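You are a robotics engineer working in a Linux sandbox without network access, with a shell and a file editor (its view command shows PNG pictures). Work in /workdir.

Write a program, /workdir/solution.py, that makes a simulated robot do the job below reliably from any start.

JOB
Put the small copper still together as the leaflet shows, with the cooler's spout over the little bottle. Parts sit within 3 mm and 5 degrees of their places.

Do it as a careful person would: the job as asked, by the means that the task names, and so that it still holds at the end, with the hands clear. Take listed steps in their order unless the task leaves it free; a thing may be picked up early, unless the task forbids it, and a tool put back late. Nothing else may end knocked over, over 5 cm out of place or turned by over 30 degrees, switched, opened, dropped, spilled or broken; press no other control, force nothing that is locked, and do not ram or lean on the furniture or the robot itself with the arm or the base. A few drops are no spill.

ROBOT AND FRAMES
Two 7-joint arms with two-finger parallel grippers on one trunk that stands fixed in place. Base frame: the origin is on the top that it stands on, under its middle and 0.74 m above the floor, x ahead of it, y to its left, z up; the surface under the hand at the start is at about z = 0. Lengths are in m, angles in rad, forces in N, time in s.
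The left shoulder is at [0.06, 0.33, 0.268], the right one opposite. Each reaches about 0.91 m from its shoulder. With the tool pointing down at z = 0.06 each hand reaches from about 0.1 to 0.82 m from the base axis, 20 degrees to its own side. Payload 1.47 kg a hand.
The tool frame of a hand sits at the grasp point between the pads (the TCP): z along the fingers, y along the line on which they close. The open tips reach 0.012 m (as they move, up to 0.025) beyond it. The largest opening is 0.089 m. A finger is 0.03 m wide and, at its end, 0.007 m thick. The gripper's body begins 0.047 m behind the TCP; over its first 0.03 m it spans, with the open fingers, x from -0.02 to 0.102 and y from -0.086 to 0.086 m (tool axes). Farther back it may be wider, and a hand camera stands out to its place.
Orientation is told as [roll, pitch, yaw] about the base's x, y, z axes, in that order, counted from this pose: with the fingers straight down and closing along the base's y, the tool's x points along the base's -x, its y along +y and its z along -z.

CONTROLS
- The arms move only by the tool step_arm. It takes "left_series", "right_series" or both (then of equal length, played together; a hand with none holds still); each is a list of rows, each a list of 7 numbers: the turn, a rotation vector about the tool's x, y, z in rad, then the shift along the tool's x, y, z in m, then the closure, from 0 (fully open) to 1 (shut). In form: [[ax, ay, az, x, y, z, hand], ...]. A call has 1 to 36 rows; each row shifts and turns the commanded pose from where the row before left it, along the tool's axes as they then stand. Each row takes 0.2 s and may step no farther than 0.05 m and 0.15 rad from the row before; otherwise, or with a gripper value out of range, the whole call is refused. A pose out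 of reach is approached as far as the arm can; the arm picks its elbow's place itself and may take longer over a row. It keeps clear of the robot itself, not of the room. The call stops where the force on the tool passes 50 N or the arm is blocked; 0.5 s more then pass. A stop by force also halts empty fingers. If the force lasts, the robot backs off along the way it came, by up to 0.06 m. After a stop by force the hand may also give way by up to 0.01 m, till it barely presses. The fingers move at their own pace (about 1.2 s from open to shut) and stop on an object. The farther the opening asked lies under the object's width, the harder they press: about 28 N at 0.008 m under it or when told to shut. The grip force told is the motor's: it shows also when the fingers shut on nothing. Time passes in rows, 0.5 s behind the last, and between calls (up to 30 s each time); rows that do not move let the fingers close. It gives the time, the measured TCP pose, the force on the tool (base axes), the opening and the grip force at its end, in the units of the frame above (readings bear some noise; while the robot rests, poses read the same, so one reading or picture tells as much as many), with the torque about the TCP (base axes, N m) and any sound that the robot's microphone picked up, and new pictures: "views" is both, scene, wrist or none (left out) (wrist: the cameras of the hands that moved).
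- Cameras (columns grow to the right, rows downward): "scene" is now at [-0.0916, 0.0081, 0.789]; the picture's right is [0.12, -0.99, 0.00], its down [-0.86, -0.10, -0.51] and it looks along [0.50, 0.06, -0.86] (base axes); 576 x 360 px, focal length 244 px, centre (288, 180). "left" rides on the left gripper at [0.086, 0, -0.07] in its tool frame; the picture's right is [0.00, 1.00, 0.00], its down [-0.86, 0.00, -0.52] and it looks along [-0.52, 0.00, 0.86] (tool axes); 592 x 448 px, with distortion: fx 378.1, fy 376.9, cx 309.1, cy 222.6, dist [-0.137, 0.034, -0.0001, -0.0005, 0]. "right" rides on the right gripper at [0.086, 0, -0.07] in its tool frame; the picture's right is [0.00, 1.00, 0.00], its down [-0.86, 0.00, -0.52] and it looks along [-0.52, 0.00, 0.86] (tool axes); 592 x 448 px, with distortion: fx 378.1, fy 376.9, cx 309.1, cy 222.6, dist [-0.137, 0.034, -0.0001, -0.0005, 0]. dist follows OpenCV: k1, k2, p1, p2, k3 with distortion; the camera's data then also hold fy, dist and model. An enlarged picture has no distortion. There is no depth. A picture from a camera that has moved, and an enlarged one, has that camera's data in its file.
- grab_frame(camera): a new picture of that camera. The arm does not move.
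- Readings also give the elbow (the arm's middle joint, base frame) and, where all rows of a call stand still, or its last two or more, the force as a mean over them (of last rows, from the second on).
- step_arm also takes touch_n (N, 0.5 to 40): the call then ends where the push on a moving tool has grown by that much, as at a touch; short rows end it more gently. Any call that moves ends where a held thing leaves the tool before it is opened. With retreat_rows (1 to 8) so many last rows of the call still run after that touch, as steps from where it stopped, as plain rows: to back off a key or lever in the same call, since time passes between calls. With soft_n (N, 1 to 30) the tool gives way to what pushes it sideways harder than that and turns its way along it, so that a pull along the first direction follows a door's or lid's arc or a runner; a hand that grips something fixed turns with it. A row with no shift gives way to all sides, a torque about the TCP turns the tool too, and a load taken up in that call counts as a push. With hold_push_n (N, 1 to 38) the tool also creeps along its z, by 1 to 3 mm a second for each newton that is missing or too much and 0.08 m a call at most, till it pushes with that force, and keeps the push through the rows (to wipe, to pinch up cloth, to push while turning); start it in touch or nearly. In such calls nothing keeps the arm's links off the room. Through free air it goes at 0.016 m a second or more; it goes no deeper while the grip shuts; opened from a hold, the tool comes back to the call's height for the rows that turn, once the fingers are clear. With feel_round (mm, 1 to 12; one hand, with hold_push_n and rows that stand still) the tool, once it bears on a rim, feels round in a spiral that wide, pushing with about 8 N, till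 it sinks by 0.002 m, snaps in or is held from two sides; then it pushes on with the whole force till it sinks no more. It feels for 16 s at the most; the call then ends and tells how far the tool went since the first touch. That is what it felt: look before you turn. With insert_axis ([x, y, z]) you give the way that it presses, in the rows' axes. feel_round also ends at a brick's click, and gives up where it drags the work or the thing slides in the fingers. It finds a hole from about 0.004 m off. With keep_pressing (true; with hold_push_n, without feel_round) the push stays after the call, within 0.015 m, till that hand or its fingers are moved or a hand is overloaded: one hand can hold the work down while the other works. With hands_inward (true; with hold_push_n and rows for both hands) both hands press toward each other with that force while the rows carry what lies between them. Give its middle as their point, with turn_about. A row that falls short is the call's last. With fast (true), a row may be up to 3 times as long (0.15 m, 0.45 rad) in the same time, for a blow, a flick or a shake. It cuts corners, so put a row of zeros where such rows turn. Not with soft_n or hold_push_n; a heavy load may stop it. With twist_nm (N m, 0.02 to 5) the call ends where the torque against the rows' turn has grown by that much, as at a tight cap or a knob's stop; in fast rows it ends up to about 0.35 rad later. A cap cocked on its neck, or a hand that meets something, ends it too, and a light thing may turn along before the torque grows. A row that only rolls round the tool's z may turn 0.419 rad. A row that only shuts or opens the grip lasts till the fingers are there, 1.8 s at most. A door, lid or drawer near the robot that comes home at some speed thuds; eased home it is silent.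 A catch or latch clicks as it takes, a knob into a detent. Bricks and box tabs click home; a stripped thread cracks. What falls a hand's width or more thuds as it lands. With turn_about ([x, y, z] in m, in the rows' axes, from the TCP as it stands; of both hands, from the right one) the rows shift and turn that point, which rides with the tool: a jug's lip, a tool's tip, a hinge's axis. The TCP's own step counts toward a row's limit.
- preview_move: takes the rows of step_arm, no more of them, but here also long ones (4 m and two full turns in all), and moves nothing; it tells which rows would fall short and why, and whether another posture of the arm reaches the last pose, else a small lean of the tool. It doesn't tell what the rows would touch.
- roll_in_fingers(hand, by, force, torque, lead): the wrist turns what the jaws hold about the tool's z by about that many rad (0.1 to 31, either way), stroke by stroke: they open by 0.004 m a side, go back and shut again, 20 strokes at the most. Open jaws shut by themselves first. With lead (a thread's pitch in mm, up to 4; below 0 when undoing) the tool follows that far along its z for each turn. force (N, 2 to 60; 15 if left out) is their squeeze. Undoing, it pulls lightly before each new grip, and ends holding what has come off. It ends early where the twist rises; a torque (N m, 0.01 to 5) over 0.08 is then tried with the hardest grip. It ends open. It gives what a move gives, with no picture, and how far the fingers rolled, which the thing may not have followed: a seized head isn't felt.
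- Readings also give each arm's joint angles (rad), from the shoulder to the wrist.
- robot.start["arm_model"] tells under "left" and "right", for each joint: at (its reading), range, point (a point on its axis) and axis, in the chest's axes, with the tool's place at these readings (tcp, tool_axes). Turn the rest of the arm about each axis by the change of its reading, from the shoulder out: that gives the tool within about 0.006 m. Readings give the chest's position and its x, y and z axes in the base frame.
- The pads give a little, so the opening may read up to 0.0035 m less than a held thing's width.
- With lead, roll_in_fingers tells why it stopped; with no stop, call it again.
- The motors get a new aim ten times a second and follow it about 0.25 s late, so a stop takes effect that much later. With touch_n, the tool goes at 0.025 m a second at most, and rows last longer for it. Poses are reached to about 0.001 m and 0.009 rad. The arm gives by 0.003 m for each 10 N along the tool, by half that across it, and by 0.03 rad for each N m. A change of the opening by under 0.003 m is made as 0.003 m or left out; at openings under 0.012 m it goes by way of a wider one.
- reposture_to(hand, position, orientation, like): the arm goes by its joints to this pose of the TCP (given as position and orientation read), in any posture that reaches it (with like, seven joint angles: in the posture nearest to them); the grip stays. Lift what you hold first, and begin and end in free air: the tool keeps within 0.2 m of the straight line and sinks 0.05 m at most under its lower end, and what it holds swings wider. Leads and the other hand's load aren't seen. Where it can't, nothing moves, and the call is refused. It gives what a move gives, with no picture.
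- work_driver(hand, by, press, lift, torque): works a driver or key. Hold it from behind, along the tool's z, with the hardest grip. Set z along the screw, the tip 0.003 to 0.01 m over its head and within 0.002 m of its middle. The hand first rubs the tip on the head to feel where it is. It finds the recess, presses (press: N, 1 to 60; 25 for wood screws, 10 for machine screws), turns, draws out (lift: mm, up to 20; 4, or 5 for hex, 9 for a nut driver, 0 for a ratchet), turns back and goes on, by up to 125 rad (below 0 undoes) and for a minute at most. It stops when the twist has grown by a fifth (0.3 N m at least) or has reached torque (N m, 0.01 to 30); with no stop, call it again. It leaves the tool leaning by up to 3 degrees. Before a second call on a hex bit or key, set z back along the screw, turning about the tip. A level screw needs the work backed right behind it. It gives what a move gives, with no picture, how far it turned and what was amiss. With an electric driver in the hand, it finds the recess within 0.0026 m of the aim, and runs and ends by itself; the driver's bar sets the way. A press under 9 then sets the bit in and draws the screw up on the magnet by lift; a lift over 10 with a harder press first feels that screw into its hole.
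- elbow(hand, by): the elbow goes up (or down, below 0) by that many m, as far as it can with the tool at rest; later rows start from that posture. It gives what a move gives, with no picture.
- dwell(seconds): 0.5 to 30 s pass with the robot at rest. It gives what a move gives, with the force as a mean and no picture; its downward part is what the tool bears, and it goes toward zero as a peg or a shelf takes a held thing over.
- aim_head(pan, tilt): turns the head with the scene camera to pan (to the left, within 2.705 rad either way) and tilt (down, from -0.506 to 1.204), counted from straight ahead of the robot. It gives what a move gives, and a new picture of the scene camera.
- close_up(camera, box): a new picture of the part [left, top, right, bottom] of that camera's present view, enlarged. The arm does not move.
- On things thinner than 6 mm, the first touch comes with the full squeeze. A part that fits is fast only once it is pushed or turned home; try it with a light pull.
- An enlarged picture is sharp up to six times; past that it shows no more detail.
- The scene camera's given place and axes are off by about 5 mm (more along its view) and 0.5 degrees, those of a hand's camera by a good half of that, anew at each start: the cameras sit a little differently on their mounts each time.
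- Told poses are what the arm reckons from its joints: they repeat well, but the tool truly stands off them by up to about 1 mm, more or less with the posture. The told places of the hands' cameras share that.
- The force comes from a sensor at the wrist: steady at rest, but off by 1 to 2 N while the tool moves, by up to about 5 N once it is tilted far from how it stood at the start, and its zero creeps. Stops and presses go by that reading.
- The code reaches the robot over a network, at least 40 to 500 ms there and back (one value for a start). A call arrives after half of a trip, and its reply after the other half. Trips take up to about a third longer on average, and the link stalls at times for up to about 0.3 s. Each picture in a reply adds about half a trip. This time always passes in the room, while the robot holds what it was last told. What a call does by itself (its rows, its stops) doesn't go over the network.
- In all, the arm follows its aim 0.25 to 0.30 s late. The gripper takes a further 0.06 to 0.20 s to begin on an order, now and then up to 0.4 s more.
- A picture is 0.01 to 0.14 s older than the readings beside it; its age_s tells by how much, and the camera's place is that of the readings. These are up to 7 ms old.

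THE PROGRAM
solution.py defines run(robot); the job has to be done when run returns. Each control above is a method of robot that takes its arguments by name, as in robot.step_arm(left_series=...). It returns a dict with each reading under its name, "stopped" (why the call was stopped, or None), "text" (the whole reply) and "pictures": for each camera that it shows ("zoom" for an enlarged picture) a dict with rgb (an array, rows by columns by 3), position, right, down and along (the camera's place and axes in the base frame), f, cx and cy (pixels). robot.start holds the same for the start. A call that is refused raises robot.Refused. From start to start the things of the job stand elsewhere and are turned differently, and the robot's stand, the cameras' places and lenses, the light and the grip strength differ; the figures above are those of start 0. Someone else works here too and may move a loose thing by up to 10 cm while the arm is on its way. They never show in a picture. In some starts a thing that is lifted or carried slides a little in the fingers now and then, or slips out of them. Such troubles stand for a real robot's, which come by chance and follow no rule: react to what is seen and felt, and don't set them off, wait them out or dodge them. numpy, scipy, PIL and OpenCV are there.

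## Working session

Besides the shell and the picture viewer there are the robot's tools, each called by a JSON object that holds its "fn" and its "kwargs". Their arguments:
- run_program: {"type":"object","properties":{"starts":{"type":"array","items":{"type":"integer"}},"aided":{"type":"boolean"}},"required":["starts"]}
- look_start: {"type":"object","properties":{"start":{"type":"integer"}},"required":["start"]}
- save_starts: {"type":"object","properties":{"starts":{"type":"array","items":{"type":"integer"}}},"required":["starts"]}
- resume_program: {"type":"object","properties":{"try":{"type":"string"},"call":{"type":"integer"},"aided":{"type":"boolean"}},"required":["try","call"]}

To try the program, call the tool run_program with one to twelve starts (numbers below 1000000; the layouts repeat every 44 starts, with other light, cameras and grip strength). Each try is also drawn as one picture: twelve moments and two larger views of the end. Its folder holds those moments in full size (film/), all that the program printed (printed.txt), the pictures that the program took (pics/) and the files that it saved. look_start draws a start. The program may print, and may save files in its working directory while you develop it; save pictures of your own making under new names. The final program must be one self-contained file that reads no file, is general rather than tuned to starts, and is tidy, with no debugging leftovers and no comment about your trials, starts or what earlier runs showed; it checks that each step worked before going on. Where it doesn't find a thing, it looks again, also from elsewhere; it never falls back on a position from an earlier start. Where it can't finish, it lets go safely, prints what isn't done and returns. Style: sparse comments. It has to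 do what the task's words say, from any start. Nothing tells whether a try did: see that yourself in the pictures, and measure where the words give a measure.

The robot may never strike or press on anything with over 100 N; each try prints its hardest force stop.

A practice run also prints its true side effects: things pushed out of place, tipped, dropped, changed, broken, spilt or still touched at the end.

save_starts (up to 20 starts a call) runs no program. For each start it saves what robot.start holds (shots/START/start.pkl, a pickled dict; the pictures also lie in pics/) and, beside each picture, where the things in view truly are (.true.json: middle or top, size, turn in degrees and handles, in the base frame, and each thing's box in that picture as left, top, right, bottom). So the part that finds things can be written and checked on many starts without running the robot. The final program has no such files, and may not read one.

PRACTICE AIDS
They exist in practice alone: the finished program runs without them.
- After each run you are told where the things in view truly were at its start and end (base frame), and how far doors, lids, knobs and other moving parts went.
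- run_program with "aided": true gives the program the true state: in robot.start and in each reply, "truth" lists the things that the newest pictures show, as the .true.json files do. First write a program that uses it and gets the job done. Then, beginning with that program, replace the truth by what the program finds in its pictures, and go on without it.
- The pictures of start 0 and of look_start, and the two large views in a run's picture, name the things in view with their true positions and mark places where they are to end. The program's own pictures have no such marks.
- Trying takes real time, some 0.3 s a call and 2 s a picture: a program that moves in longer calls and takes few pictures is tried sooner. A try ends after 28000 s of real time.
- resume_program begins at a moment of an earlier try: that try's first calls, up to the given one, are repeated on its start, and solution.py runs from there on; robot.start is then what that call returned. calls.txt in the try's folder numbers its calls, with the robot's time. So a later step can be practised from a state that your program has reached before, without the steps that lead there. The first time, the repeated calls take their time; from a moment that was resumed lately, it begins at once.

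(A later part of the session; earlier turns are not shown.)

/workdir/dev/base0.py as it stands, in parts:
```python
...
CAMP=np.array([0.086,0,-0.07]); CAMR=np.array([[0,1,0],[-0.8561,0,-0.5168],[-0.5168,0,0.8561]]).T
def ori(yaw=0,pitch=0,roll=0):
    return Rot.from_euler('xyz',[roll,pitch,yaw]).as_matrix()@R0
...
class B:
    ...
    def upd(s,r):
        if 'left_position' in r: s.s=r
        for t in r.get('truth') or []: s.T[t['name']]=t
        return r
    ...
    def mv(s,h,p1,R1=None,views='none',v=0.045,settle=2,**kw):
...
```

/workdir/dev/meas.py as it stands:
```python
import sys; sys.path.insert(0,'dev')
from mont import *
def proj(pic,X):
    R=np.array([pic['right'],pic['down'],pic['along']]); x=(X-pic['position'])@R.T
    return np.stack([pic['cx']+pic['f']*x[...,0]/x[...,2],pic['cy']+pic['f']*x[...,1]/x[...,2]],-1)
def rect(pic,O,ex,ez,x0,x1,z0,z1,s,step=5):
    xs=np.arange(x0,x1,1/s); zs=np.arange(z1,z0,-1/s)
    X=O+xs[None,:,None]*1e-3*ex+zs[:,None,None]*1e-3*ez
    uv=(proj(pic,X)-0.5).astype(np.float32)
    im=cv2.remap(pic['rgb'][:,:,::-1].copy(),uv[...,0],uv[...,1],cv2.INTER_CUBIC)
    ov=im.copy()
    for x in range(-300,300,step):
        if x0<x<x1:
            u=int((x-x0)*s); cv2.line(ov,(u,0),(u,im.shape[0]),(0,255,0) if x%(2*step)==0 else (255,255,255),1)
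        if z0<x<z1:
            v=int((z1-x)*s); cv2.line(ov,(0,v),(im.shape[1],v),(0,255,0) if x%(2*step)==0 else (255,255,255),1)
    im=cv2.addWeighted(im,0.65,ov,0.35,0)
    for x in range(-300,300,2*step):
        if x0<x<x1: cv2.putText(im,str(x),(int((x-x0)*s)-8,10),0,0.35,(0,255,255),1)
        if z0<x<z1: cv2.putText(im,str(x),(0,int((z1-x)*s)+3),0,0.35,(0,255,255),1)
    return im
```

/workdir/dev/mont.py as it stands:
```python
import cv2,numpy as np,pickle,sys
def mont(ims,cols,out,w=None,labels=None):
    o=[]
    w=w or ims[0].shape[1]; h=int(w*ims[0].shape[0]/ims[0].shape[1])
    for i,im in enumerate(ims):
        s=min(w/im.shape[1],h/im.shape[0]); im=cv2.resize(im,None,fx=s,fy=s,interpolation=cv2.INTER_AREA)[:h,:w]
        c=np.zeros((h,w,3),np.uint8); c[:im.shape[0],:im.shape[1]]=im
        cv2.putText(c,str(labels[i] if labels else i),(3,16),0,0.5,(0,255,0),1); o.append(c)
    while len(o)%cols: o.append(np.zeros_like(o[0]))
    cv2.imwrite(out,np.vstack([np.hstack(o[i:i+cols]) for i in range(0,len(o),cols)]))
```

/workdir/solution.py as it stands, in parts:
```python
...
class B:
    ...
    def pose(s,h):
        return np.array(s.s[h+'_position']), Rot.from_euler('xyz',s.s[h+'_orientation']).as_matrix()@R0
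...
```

{"fn": "run_program", "kwargs": {"starts": [35], "aided": true}}

```text
start 35: the program ran to its end; ended at 109 s after 77 calls; force stops 0; side effects: none; picture: runs/008_start35/film.png
truly, at the start (base frame, m): spirit burner middle [0.255, 0.088, 0.034], turned 169.0 degrees; fire drum middle [0.252, 0.318, 0.04], turned -179.0 degrees; copper boiler middle [0.42, 0.255, 0.054], turned -90.0 degrees; brass lavender column middle [0.327, 0.281, 0.038], turned 80.0 degrees; copper onion head middle [0.305, -0.105, 0.049], turned -90.0 degrees; little bottle middle [0.197, -0.187, 0.03], turned 109.0 degrees; copper cooler middle [0.313, -0.25, 0.06], turned -90.0 degrees; swan neck pipe middle [0.44, -0.185, 0.061], turned -90.0 degrees; still stand middle [0.355, 0.065, 0.072], turned -90.0 degrees; still board middle [0.365, 0.065, 0.032], turned -90.0 degrees; still leaflet middle [0.61, -0.173, 0.133], turned -91.0 degrees
truly, at the end (base frame, m): spirit burner middle [0.255, 0.088, 0.034], turned 169.0 degrees; fire drum middle [0.252, 0.318, 0.04], turned -179.0 degrees; copper boiler middle [0.422, 0.255, 0.054], turned -90.0 degrees; brass lavender column middle [0.327, 0.281, 0.038], turned 80.0 degrees; copper onion head middle [0.305, -0.105, 0.049], turned -90.0 degrees; little bottle middle [0.197, -0.187, 0.03], turned 109.0 degrees; copper cooler middle [0.313, -0.25, 0.06], turned -90.0 degrees; swan neck pipe middle [0.44, -0.185, 0.061], turned -90.0 degrees; still leaflet middle [0.61, -0.173, 0.133], turned -91.0 degrees; still stand middle [0.355, 0.065, 0.072], turned -90.0 degrees; still board middle [0.365, 0.065, 0.032], turned -90.0 degrees
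truly, parts that move: fruit cabinet fifth third drawer slides from 0 (shut) to 296 (open) mm: 0 at the start, 0 to 0 on the way, 0 at the end
002, 0.016, -0.002]
0.7381911277770996 {'stopped': None, 'text': 'every row is in reach', 'every row is in reach': ''}
0.8593354225158691 {'stopped': None, 'text': 'right hand would fall short: row 2, 3 (row 2: joint 2, 7 at its end (1 is at the shoulder); short by 0.001 m and 0.419 rad; another posture of the arm reaches the last pose)', 'right hand would fall short': 'row 2, 3 (row 2: joint 2, 7 at its end (1 is at the shoulder); short by 0.001 m and 0.419 rad; another posture of the arm reaches the last pose)'}
0.5003111362457275 {'stopped': None, 'text': "right hand would fall short: row 1, 2 (row 1: the arm would meet the robot's body; short by 0.104 m and 0.0 rad; no clear posture reaches the last pose from here; it does with the tool turned by [-0.524, 0.0, 0.017] rad about the base axes)", 'right hand would fall short': "row 1, 2 (row 1: the arm would meet the robot's body; short by 0.104 m and 0.0 rad; no clear posture reaches the last pose from here; it does with the tool turned by [-0.524, 0.0, 0.017] rad about the base axes)"}
1.2853026390075684 {'stopped': None, 'text': 'right hand would fall short: row 1 (row 1: the arm is stretched; short by 0.572 m and 0.0 rad; no clear posture reaches the last pose from here)', 'right hand would fall short': 'row 1 (row 1: the arm is stretched; short by 0.572 m and 0.0 rad; no clear posture reaches the last pose from here)'}
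1.254432201385498 {'stopped': None, 'text': 'right hand would fall short: row 1 (row 1: the arm is stretched; short by 0.091 m and 0.0 rad; no clear posture reaches the last pose from here)', 'right hand would fall short': 'row 1 (row 1: the arm is stretched; short by 0.091 m and 0.0 rad; no clear posture reaches the last pose from here)'}
t: 109.3
left_position: [0.2994, 0.4003, 0.2997]
left_orientation: [0.003, 0.005, 0.007]
left_wrist_force: [-0.2, -0.1, 0.5]
left_torque: [0.01, -0.03, 0.0]
left_grip_width: 0.0744
left_finger_force: 0.0
left_joint angles: [0.977, -1.227, -0.661, 2.423, -0.637, 1.815, -2.588]
left_elbow: [-0.0601, 0.5649, 0.4058]
right_position: [0.3008, -0.2997, 0.2498]
right_orientation: [-0.002, 0.0, 2.995]
right_wrist_force: [0.2, 0.1, 0.1]
right_torque: [-0.02, 0.03, 0.01]
right_grip_width: 0.0888
right_finger_force: 0.1
right_joint angles: [-0.735, -1.068, 0.592, 2.618, 0.513, 1.518, -0.305]
right_elbow: [-0.095, -0.15, 0.447]
chest position: [0.0001, 0.0001, 0.268]
chest axes: [[1.0, 0.0, 0.0], [0.0, 1.0, 0.0], [0.0, 0.0, 1.0]]
head pan, tilt: [-0.002, 1.052]
```

```bash
cd /workdir; d=$(ls -d runs/* | tail -1); grep -E "grip 1|err 0.0[1-9]|err 0.[1-9]|touch" $d/printed.txt | cut -c1-200 | head; sed -n '/TESTS/,$p' $d/printed.txt | head -24;  python3 - $d <<'E'
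import sys; sys.path.insert(0,'dev')
from mont import *
L=pickle.load(open(sys.argv[1]+'/log.pkl','rb'))
ims=[l['pic']['rgb'][::-1,::-1,::-1] for l in L]
mont(ims,4,'/tmp/a.png',400)
E
```

```text
left grip 1.0 0.0528 24.8 [-0.1, 0.2, 0.3] 
right grip 1.0 0.0176 25.1 [0.0, 0.3, 0.4] 
TESTS
85.7 [0.3001, -0.1999, 0.2497] [0.002, -0.002, -0.002]
86.5 [0.3001, -0.1999, 0.2497] [0.002, -0.002, -0.002]
87.3 [0.3001, -0.1999, 0.2497] [0.002, -0.002, -0.002]
88.1 [0.3001, -0.1999, 0.2497] [0.002, -0.002, -0.002]
88.8 [0.3001, -0.1999, 0.2497] [0.002, -0.002, -0.002]
89.6 [0.3003, -0.1986, 0.2497] [0.002, -0.002, -0.002]
90.4 [0.3003, -0.1987, 0.2497] [0.002, -0.002, -0.002]
91.2 [0.3003, -0.1975, 0.2495] [0.002, -0.002, -0.002]
92.0 [0.3004, -0.1976, 0.2496] [0.002, -0.002, -0.002]
92.8 [0.3002, -0.1989, 0.2496] [0.002, -0.002, -0.002]
93.5 [0.3002, -0.1998, 0.2497] [0.002, -0.002, -0.002]
94.3 [0.3002, -0.2008, 0.2494] [0.002, -0.002, -0.002]
95.1 [0.3004, -0.202, 0.2506] [0.002, -0.002, -0.002]
95.9 [0.3001, -0.2017, 0.2495] [0.002, 0.007, 0.0]
96.7 [0.3002, -0.2017, 0.2498] [0.002, 0.007, -0.002]
97.5 [0.3001, -0.2017, 0.2497] [0.002, 0.016, -0.002]
98.2 [0.3003, -0.2017, 0.2497] [0.002, 0.016, -0.002]
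99.4 [0.2999, -0.0812, 0.2495] [-0.002, 0.015, -0.002]
100.6 [0.3001, -0.2011, 0.2494] [0.005, 0.016, 0.0]
102.6 [0.3004, -0.0827, 0.2506] [0.002, 0.016, -0.002]
104.5 [0.3005, -0.201, 0.2509] [0.002, 0.014, -0.002]
106.1 [0.3003, -0.201, 0.2504] [0.002, 0.016, -0.002]
0.7381911277770996 {'stopped': None, 'text': 'every row is in reach', 'every row is in reach': ''}
```

View /tmp/a.png

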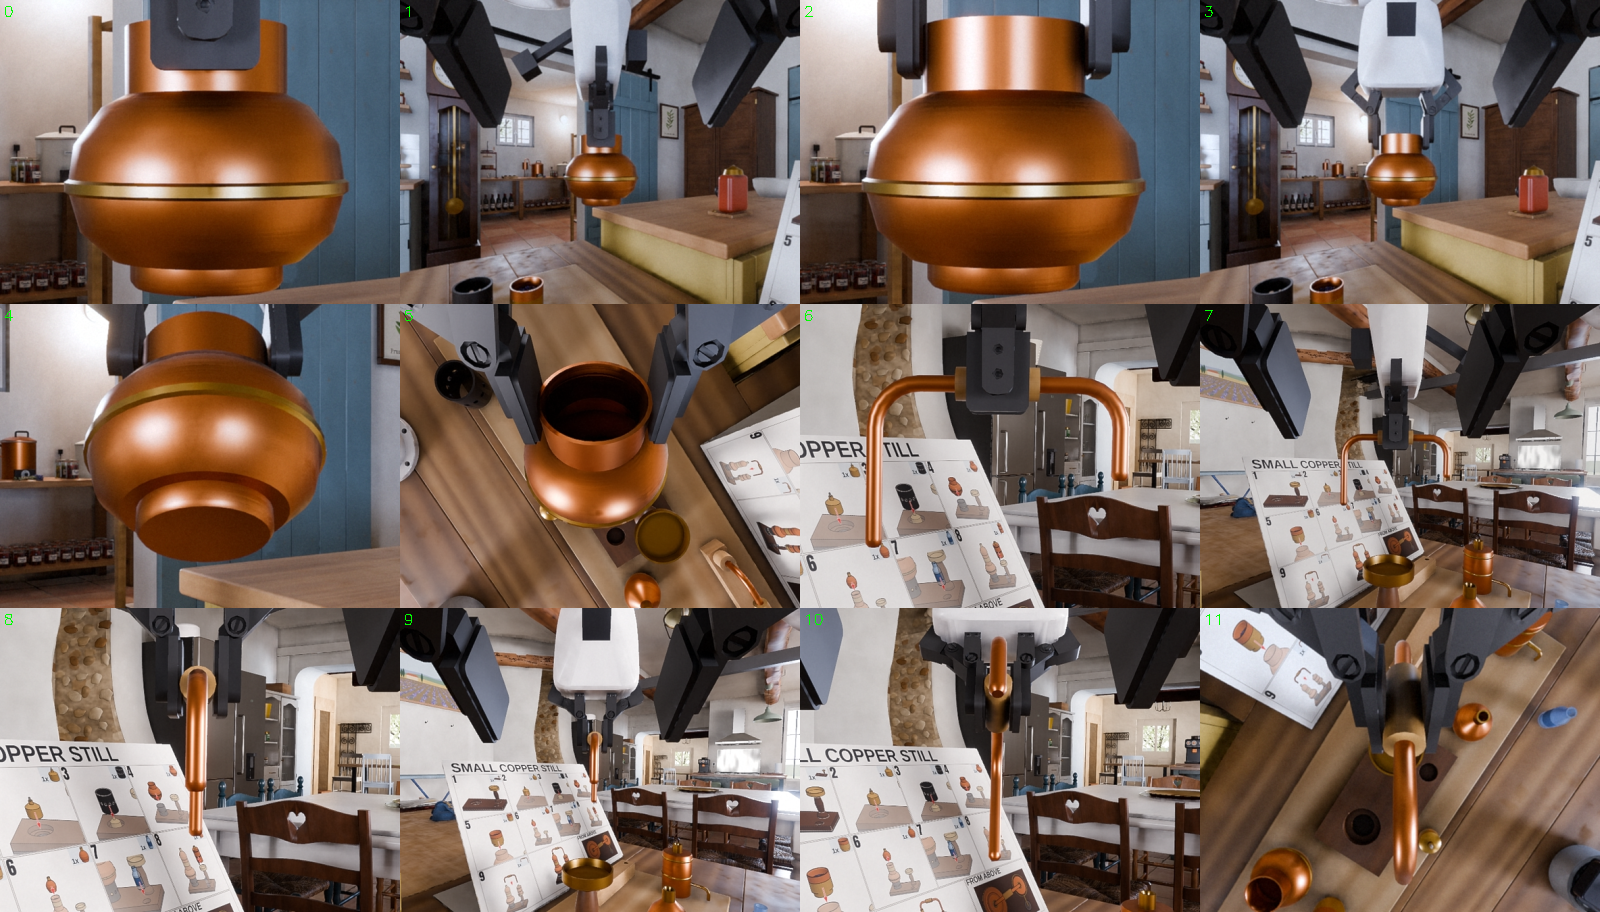

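```bash
cd /workdir && python3 - <<'E'
import sys; sys.path.insert(0,'dev')
from meas import *
L=pickle.load(open('runs/008_start35/log.pkl','rb'))
def fr(i,zb):
    l=L[i]; (p,R),w,c=l['held']; pic=l['pic']
    O=p+R[:,2]*(c[2]-zb) if zb is not None else p; ez=-R[:,2]; ex=np.cross(pic['along'],ez); ex/=np.linalg.norm(ex)
    ex=max([R[:,0],-R[:,0],R[:,1],-R[:,1]],key=lambda v:v@ex)
    return pic,O,ex,ez
a=rect(*fr(2,0.012),-50,50,-7,93,7)
b=rect(*fr(6,0.012),-80,80,-7,105,6.25)
c=rect(*fr(1,None),-130,130,-40,160,3.2,10)
d=rect(*fr(3,None),-130,130,-40,160,3.2,10)
W=1700
def pad(x,h): 
    o=np.zeros((h,W,3),np.uint8); o[:x.shape[0],:x.shape[1]]=x; return o
cv2.imwrite('/tmp/a.png',np.vstack([pad(np.hstack([a[:700],b[:700]]),700),pad(np.hstack([c,d]),640)]))
E
```

```text
(no output)
```

View /tmp/a.png

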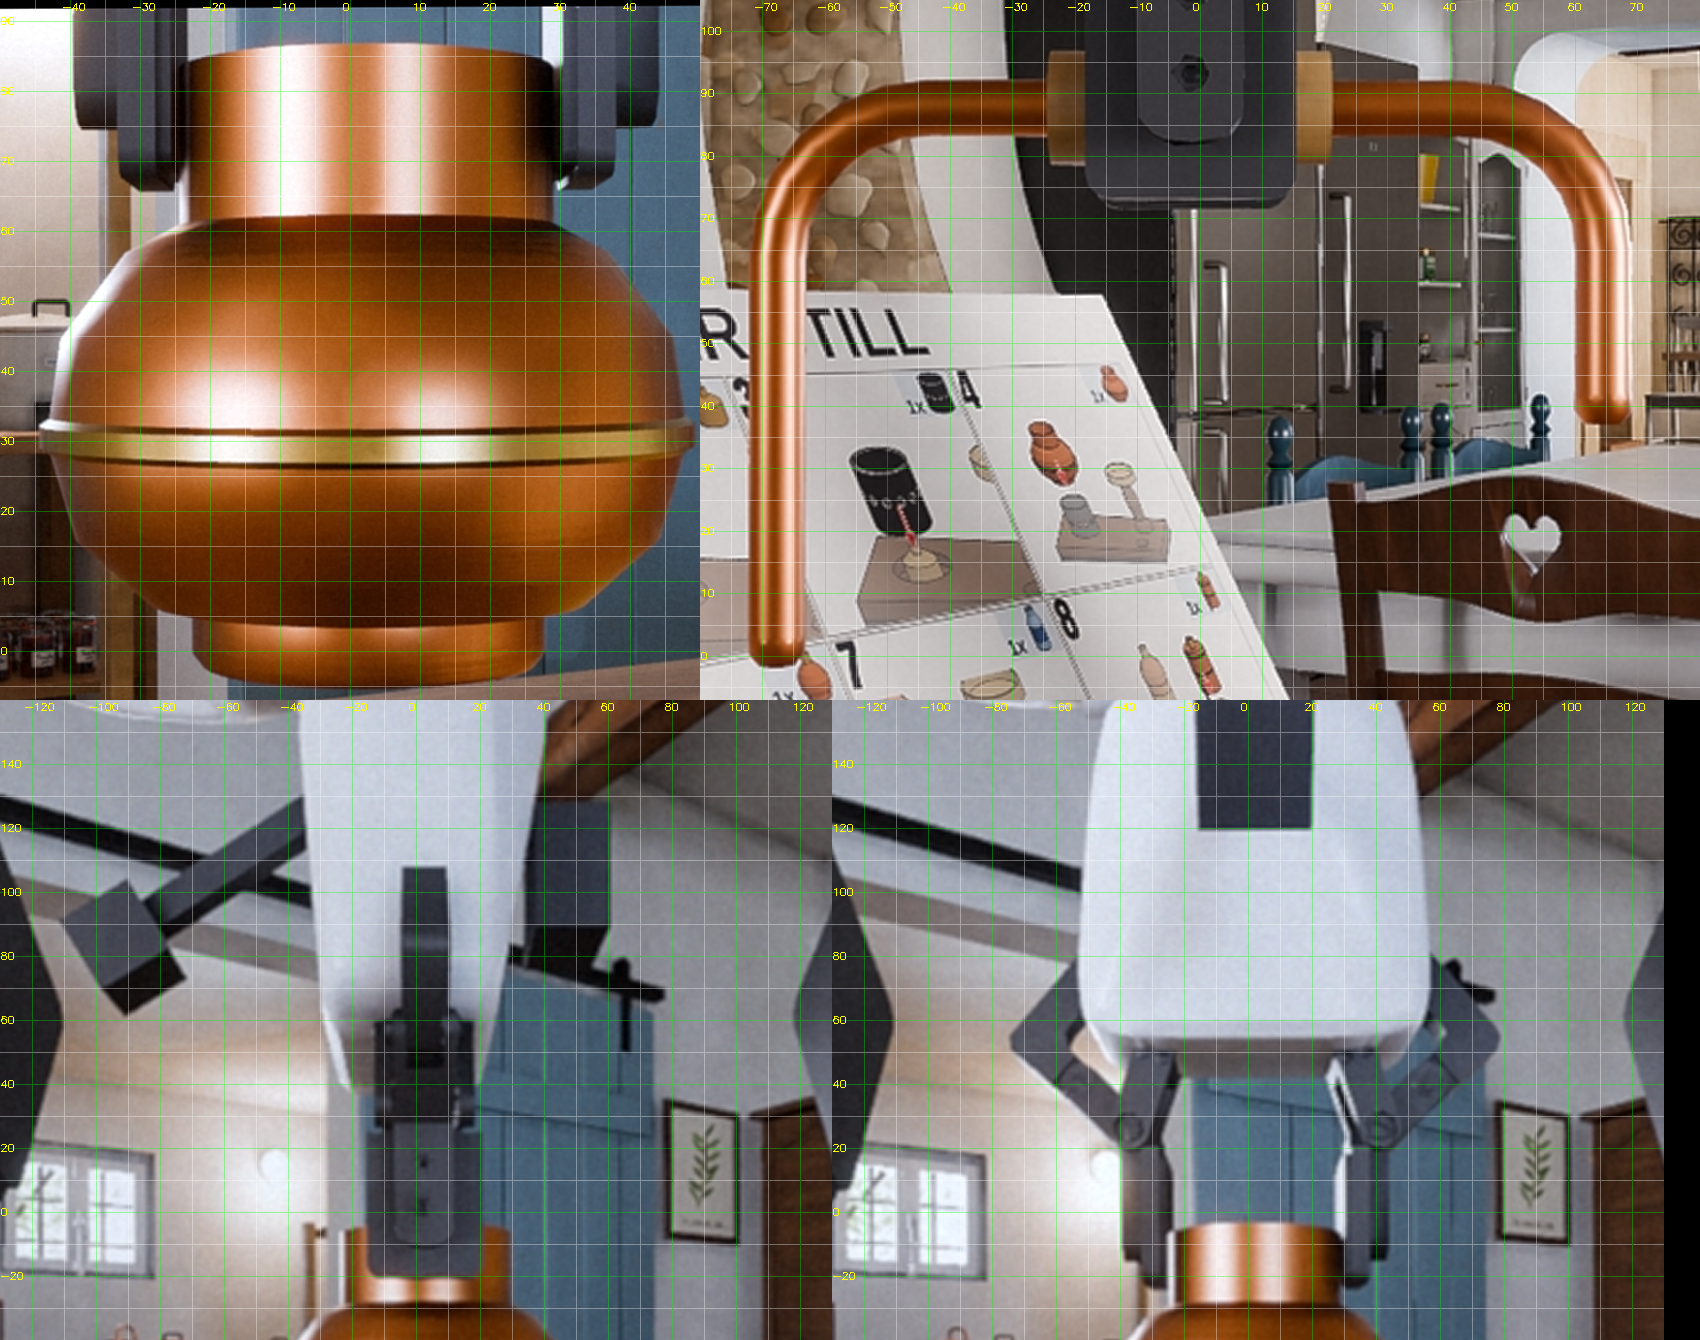

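```bash
mkdir -p /workdir/src && cd /workdir
cat > src/a_geometry.py <<'E'
"""Puts the small copper still together in the order of its leaflet."""
import cv2
import numpy as np
from scipy.spatial.transform import Rotation

MM = 0.001
UP = np.array([0.0, 0.0, 1.0])
DOWNWARD = np.diag([-1.0, 1.0, -1.0])


# ---------------------------------------------------------------- frames

def unit(v):
    v = np.asarray(v, float)
    return v / np.maximum(np.linalg.norm(v, axis=-1, keepdims=True), 1e-12)


def rot(vector):
    return Rotation.from_rotvec(vector).as_matrix()


def rotvec(matrix):
    return Rotation.from_matrix(matrix).as_rotvec()


def frame(position=(0, 0, 0), axes=np.eye(3)):
    position, axes = np.asarray(position, float), np.asarray(axes, float)
    out = np.zeros(np.broadcast_shapes(position.shape[:-1], axes.shape[:-2]) + (4, 4))
    out[..., :3, :3], out[..., :3, 3], out[..., 3, 3] = axes, position, 1
    return out


def apply(pose, points):
    return np.asarray(points) @ np.swapaxes(pose[..., :3, :3], -1, -2) + (
        pose[:3, 3] if pose.ndim == 2 else pose[..., None, :3, 3])


def inverse(pose):
    back = np.swapaxes(pose[..., :3, :3], -1, -2)
    return frame(-(back @ pose[..., :3, 3:])[..., 0], back)


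def shifted(pose, by):
    return frame(pose[..., :3, 3] + by, pose[..., :3, :3])


def spin(angle):
    return frame(axes=rot(np.multiply.outer(angle, UP)))


def swing(a, b):
    """The smallest rotation that takes direction a to direction b."""
    axis = np.cross(a, b)
    sine = np.linalg.norm(axis, axis=-1, keepdims=True)
    axis = np.where(sine < 1e-9, [1.0, 0, 0], unit(axis))
    return rot(axis * np.arctan2(sine, np.sum(a * b, axis=-1, keepdims=True)))


def angle_between(a, b):
    return np.arccos(np.clip(np.sum(unit(a) * unit(b), axis=-1), -1, 1))


def wrap(angle):
    return (angle + np.pi) % (2 * np.pi) - np.pi


def heading(v):
    return np.arctan2(v[..., 1], v[..., 0])


def around(angle):
    return np.stack([np.cos(angle), np.sin(angle), np.zeros_like(angle)], -1)


def to_polyline(points, corners):
    """Distance of points to each piece of a polyline."""
    start, along = corners[:-1], np.diff(corners, axis=0)
    offset = points[..., None, :] - start
    share = np.clip(np.sum(offset * along, -1) / np.sum(along ** 2, -1), 0, 1)
    return np.linalg.norm(offset - share[..., None] * along, axis=-1)


def spaced(a, b, pitch):
    count = max(1, int(round(np.linalg.norm(b - a) / pitch)))
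    return a + np.outer((np.arange(count) + 0.5) / count, b - a)


# ---------------------------------------------------------------- solids
# Each gives its signed distance, and its edges as seen from an eye: points, tangents and outward normals.

class Lathe:
    """Solid of revolution. The outline (r, z in mm) runs counterclockwise; paint has a letter for each piece."""
    CELL = 0.4 * MM

    def __init__(self, outline, paint, at=(0, 0, 0)):
        self.outline = np.array(outline, float) * MM
        self.paint, self.at = paint, np.array(at, float) * MM
        along = unit(np.diff(self.outline, axis=0))
        self.normals = np.stack([along[:, 1], -along[:, 0]], -1)
        self.low = np.array([0, self.outline[:, 1].min() - 8 * MM])
        self.high = self.outline.max(0) + 8 * MM
        self.field = None
        reach = np.array([self.outline[:, 0].max()] * 2)
        self.bounds = self.at + [[*-reach, self.outline[:, 1].min()], [*reach, self.outline[:, 1].max()]]

    def _cells(self, points):
        if self.field is None:
            grid = np.stack(np.meshgrid(*[np.arange(a, b + 2 * self.CELL, self.CELL)
                                          for a, b in zip(self.low, self.high)], indexing="ij"), -1)
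            gaps = to_polyline(grid, self.outline)
            corners = np.round((self.outline - self.low)[:, ::-1] / self.CELL * 16).astype(np.int32)
            inside = cv2.fillPoly(np.zeros(grid.shape[:2], np.uint8), [corners], 1, shift=4)
            self.field = np.where(inside, -1, 1) * gaps.min(-1)
            self.letters = np.array(list(self.paint))[gaps.argmin(-1)]
        p = points - self.at
        r, z = np.hypot(p[..., 0], p[..., 1]), p[..., 2]
        rc, zc = np.minimum(r, self.high[0]), np.clip(z, self.low[1], self.high[1])
        cells = (rc / self.CELL + 0.5).astype(int), ((zc - self.low[1]) / self.CELL + 0.5).astype(int)
        return cells, np.hypot(r - rc, z - zc)

    def distance(self, points):
        cells, beyond = self._cells(points)
        return self.field[cells] + beyond

    def colour(self, points):
        cells, _ = self._cells(points)
        return self.letters[cells]

    def edges(self, eye, pitch):
        eye = eye - self.at
        span, bearing = max(np.hypot(*eye[:2]), 1e-6), heading(eye)
        ends, normals = self.outline, self.normals
        found = []
        for a, b, (nr, nz) in zip(ends[:-1], ends[1:], normals):
            cosine = (nr * a[0] - nz * (eye[2] - a[1])) / (nr * span) if nr > 1e-3 else 2
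            if abs(cosine) < 1 and np.linalg.norm(b - a) > 2.5 * MM:
                rz = spaced(a, b, pitch)
                for side in (-1, 1):
                    out = around(bearing + side * np.arccos(cosine))
                    found.append((rz @ [out, UP], np.tile(unit(b - a) @ [out, UP], (len(rz), 1)),
                                  np.tile(nr * out + nz * UP, (len(rz), 1))))
        closed = ends[0, 0] > 0
        for i in range(0 if closed else 1, len(ends) - 1):
            (r, z), before, after = ends[i], normals[i - 1], normals[i]
            out = around(np.linspace(0, 2 * np.pi, max(8, int(2 * np.pi * r / pitch)), endpoint=False))
            points = r * out + z * UP
            faces = [np.sum((n[0] * out + n[1] * UP) * (eye - points), -1) > 0 for n in (before, after)]
            crease = before @ after < 0.6 or self.paint[i - 1] != self.paint[i]
            keep = (faces[0] != faces[1]) | (faces[0] & crease)
            mean = unit(before + after)
            found.append((points[keep], np.cross(UP, out[keep]), mean[0] * out[keep] + mean[1] * UP))
        points, tangents, outward = map(np.concatenate, zip(*found))
        return points + self.at, tangents, outward


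class Tube:
    def __init__(self, centre_line, radius, paint):
        self.line, self.radius, self.paint = np.array(centre_line, float) * MM, radius * MM, paint
        self.bounds = np.array([self.line.min(0) - self.radius, self.line.max(0) + self.radius])

    def distance(self, points):
        gap = to_polyline(points, self.line).min(-1) - self.radius
        for end, inner in (self.line[:2], self.line[:-3:-1]):
            past = (points - end) @ unit(end - inner)
            near = np.linalg.norm(points - end, axis=-1) < 2 * self.radius
            gap = np.where(near, np.maximum(gap, past), gap)
        return gap

    def colour(self, points):
        return np.full(points.shape[:-1], self.paint)

    def samples(self, pitch):
        runs = [spaced(a, b, pitch) for a, b in zip(self.line[:-1], self.line[1:])]
        along = np.repeat(unit(np.diff(self.line, axis=0)), [len(r) for r in runs], axis=0)
        return np.concatenate(runs), along

    def edges(self, eye, pitch):
        centres, along = self.samples(pitch)
        side = unit(np.cross(along, eye - centres))
        found = [(centres + s * self.radius * side, along, s * side) for s in (-1, 1)]
        for end, inner in (self.line[:2], self.line[:-3:-1]):
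            axis = unit(end - inner)
            count = max(8, int(4 * np.pi * self.radius / pitch))
            out = around(np.linspace(0, 2 * np.pi, count, endpoint=False)) @ swing(UP, axis).T
            out = out[(out @ (eye - end) > 0) | (axis @ (eye - end) > 0)]
            found.append((end + self.radius * out, np.cross(axis, out), unit(out + axis)))
        return tuple(map(np.concatenate, zip(*found)))


class Block:
    """Box between two corners (mm), with round wells (x, y, radius, floor height) sunk from its top."""

    def __init__(self, low, high, paint="w", wells=()):
        self.bounds, self.paint = np.array([low, high], float) * MM, paint
        self.wells = np.array(wells, float).reshape(-1, 4) * MM

    def distance(self, points):
        q = np.abs(points - self.bounds.mean(0)) - np.diff(self.bounds, axis=0)[0] / 2
        gap = np.linalg.norm(np.maximum(q, 0), axis=-1) + np.minimum(q.max(-1), 0)
        for x, y, radius, floor in self.wells:
            within = radius - np.hypot(points[..., 0] - x, points[..., 1] - y)
            gap = np.maximum(gap, np.minimum(within, points[..., 2] - floor))
        return gap

    def colour(self, points):
        return np.full(points.shape[:-1], self.paint)

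    def edges(self, eye, pitch):
        (x0, y0, _), (x1, y1, top) = self.bounds
        ring = np.array([[x0, y0, top], [x1, y0, top], [x1, y1, top], [x0, y1, top], [x0, y0, top]])
        found = []
        for a, b in zip(ring[:-1], ring[1:]):
            points, along = spaced(a, b, 2 * pitch), unit(b - a)
            found.append((points, np.tile(along, (len(points), 1)),
                          np.tile(unit(np.cross(along, UP) + UP), (len(points), 1))))
        for x, y, radius, _ in self.wells:
            rim = min([top] + [w[3] for w in self.wells if w[2] > radius and np.hypot(w[0] - x, w[1] - y) < radius])
            out = around(np.linspace(0, 2 * np.pi, int(2 * np.pi * radius / pitch), endpoint=False))
            found.append(([x, y, rim] + radius * out, np.cross(UP, out), unit(UP - out)))
        return tuple(map(np.concatenate, zip(*found)))


class Shape:
    def __init__(self, *solids):
        self.solids = solids
        corners = np.concatenate([s.bounds for s in solids])
        self.bounds = np.array([corners.min(0), corners.max(0)])
        self.middle = self.bounds.mean(0)
        self.radius = np.linalg.norm(self.bounds[1] - self.middle)

    def distance(self, points):
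        return np.min([s.distance(points) for s in self.solids], axis=0)

    def edges(self, eye, pitch):
        return tuple(map(np.concatenate, zip(*[s.edges(eye, pitch) for s in self.solids])))

    def blocks(self, points, eye):
        """Which of the points this shape hides from the eye."""
        hidden = np.zeros(len(points), bool)
        rays = eye - points
        rays[np.abs(rays) < 1e-9] = 1e-9
        for solid in self.solids:
            cuts = (solid.bounds[:, None] - points) / rays
            enter, leave = np.maximum(cuts.min(0).max(-1), 0), np.minimum(cuts.max(0).min(-1), 1)
            cross = np.flatnonzero((enter < leave) & ~hidden)
            if len(cross):
                steps = np.linspace(enter[cross], leave[cross], 40 if isinstance(solid, Lathe) else 20)
                hidden[cross] = solid.distance(points[cross] + steps[..., None] * rays[cross]).min(0) < -0.1 * MM
        return hidden
E
cat > /tmp/rect_stand.py <<'E'
import sys; sys.path.insert(0,'dev')
from meas import *
L=pickle.load(open('runs/006_start35/log.pkl','rb'))
S=np.array([0.355,0.065,0.036])
ex=np.array([0,-1.,0]); ey=np.array([1.,0,0])
a=rect(L[10]['pic'],S,ex,ey,-125,125,-75,75,3.4,10)
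b=rect(L[20]['pic'],S,ex,ey,-125,125,-75,75,3.4,10)
L2=pickle.load(open('runs/007_start35/log.pkl','rb'))
pic=L2[-1]['pic']; O=np.array([0.38,-0.003,0.012]); e=np.cross(pic['along'],[0,0,1]); e/=np.linalg.norm(e)
c=rect(pic,O,e,np.array([0,0,1.]),-60,60,0,135,4)
d=rect(L[19]['pic'],np.array([0.355,0.065,0.132]),ex,ey,20,120,-25,75,5.4)
top=np.hstack([a,b]); bot=np.zeros((540,top.shape[1],3),np.uint8); bot[:,:c.shape[1]]=c[:540]; bot[:,500:500+d.shape[1]]=d[:540]
e=rect(L[8]['pic'],S,ex,ey,-110,-20,-45,45,6); bot[:,1100:1100+e.shape[1]]=e[:540]
cv2.imwrite('/tmp/a.png',np.vstack([top,bot]))
E
python3 /tmp/rect_stand.py
```

```text
(no output)
```

View /tmp/a.png

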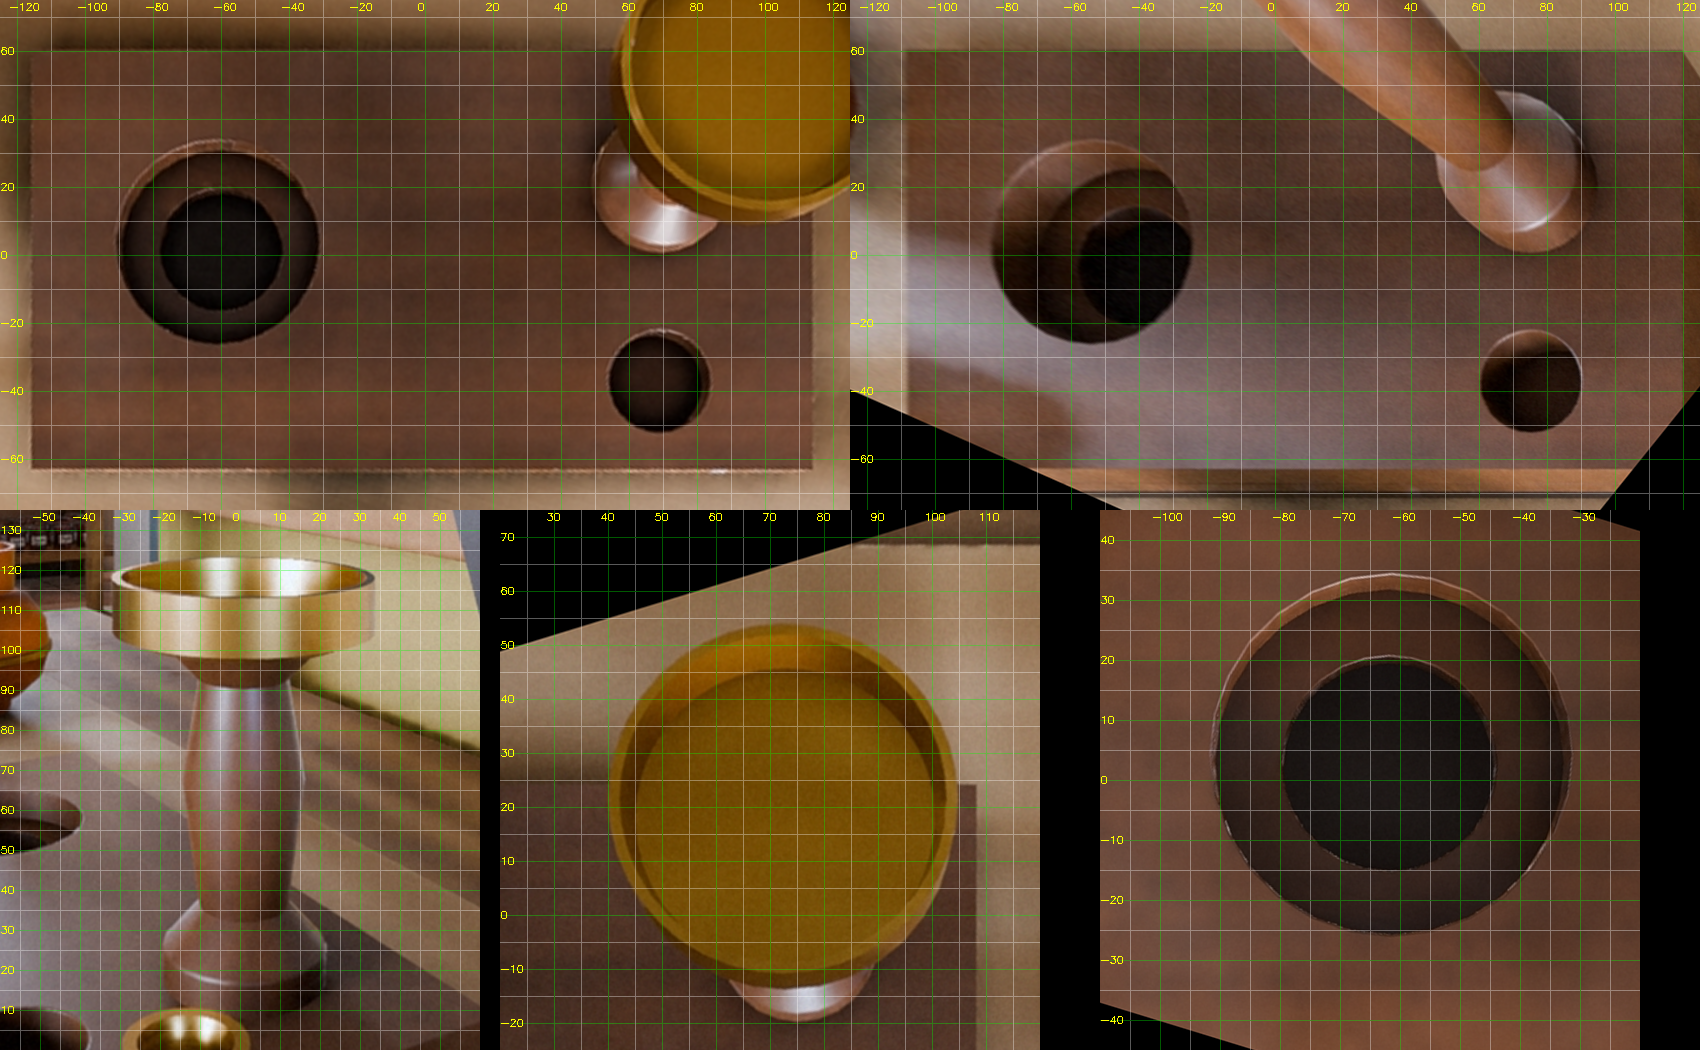

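```bash
cd /workdir && cat dev/base0.py - > solution.py <<'E'
import time
def run(robot):
    t0=time.time()
    b=B(robot); out=[]
    def shot(cam,box,tag):
        r=b.upd(robot.close_up(camera=cam,box=[int(x) for x in box]))
        out.append(dict(cam=cam,tag=tag,pic=r['pictures']['zoom'],s={k:v for k,v in b.s.items() if k not in('pictures','truth','text')},truth=dict(b.T)))
    def turn(h,p,yaw,pitch=0):
        b.mv(h,p,ori(yaw,pitch),settle=0)
    turn('left',[0.30,0.5,0.40],1.2); turn('right',[0.30,-0.5,0.40],-1.2)
    turn('left',[0.2,0.68,0.40],2.4); turn('right',[0.2,-0.68,0.40],-2.4)
    print(b.s['text'])
    r=b.upd(robot.aim_head(pan=0.0,tilt=1.05))
    f=r['pictures']['scene']['f']/244
    for u in (-190,-65,60): shot('scene',[288+u*f-35*f,180-58*f,288+u*f+165*f,180+67*f],'tile')
    S=np.array(b.T['still stand']['centre']); S[2]=0.05
    for h,sg in (('left',1),('right',-1)):
        def look(t,d,yaw,pitch,tag,zoom=None):
            R=ori(yaw,pitch); c=np.array(t)-d*(R@CAMR[:,2]); b.mv(h,c-R@CAMP,R,settle=1)
            print(b.s[h+'_joint angles'])
            shot(h,[0,0,592,448],tag)
            if zoom:
                k=378*zoom/d; shot(h,[309-k*1.32,222-k,309+k*1.32,222+k],tag+'z')
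        look([0.3,0.3*sg+0.05,0],0.52,1.57*sg,0.25,'survey')
        look(S,0.42,3.0*sg,0.25,'cal',0.13)
        look(S,0.42,1.57*sg,0.25,'cal',0.13)
        look(S,0.42,0.0,0.25,'cal',0.13)
        turn(h,[0.30,0.5*sg,0.40],1.2*sg); turn(h,[0.2,0.68*sg,0.40],2.4*sg)
    pickle.dump(out,open('data.pkl','wb'))
    print('real',time.time()-t0)
E
```

```text
(no output)
```

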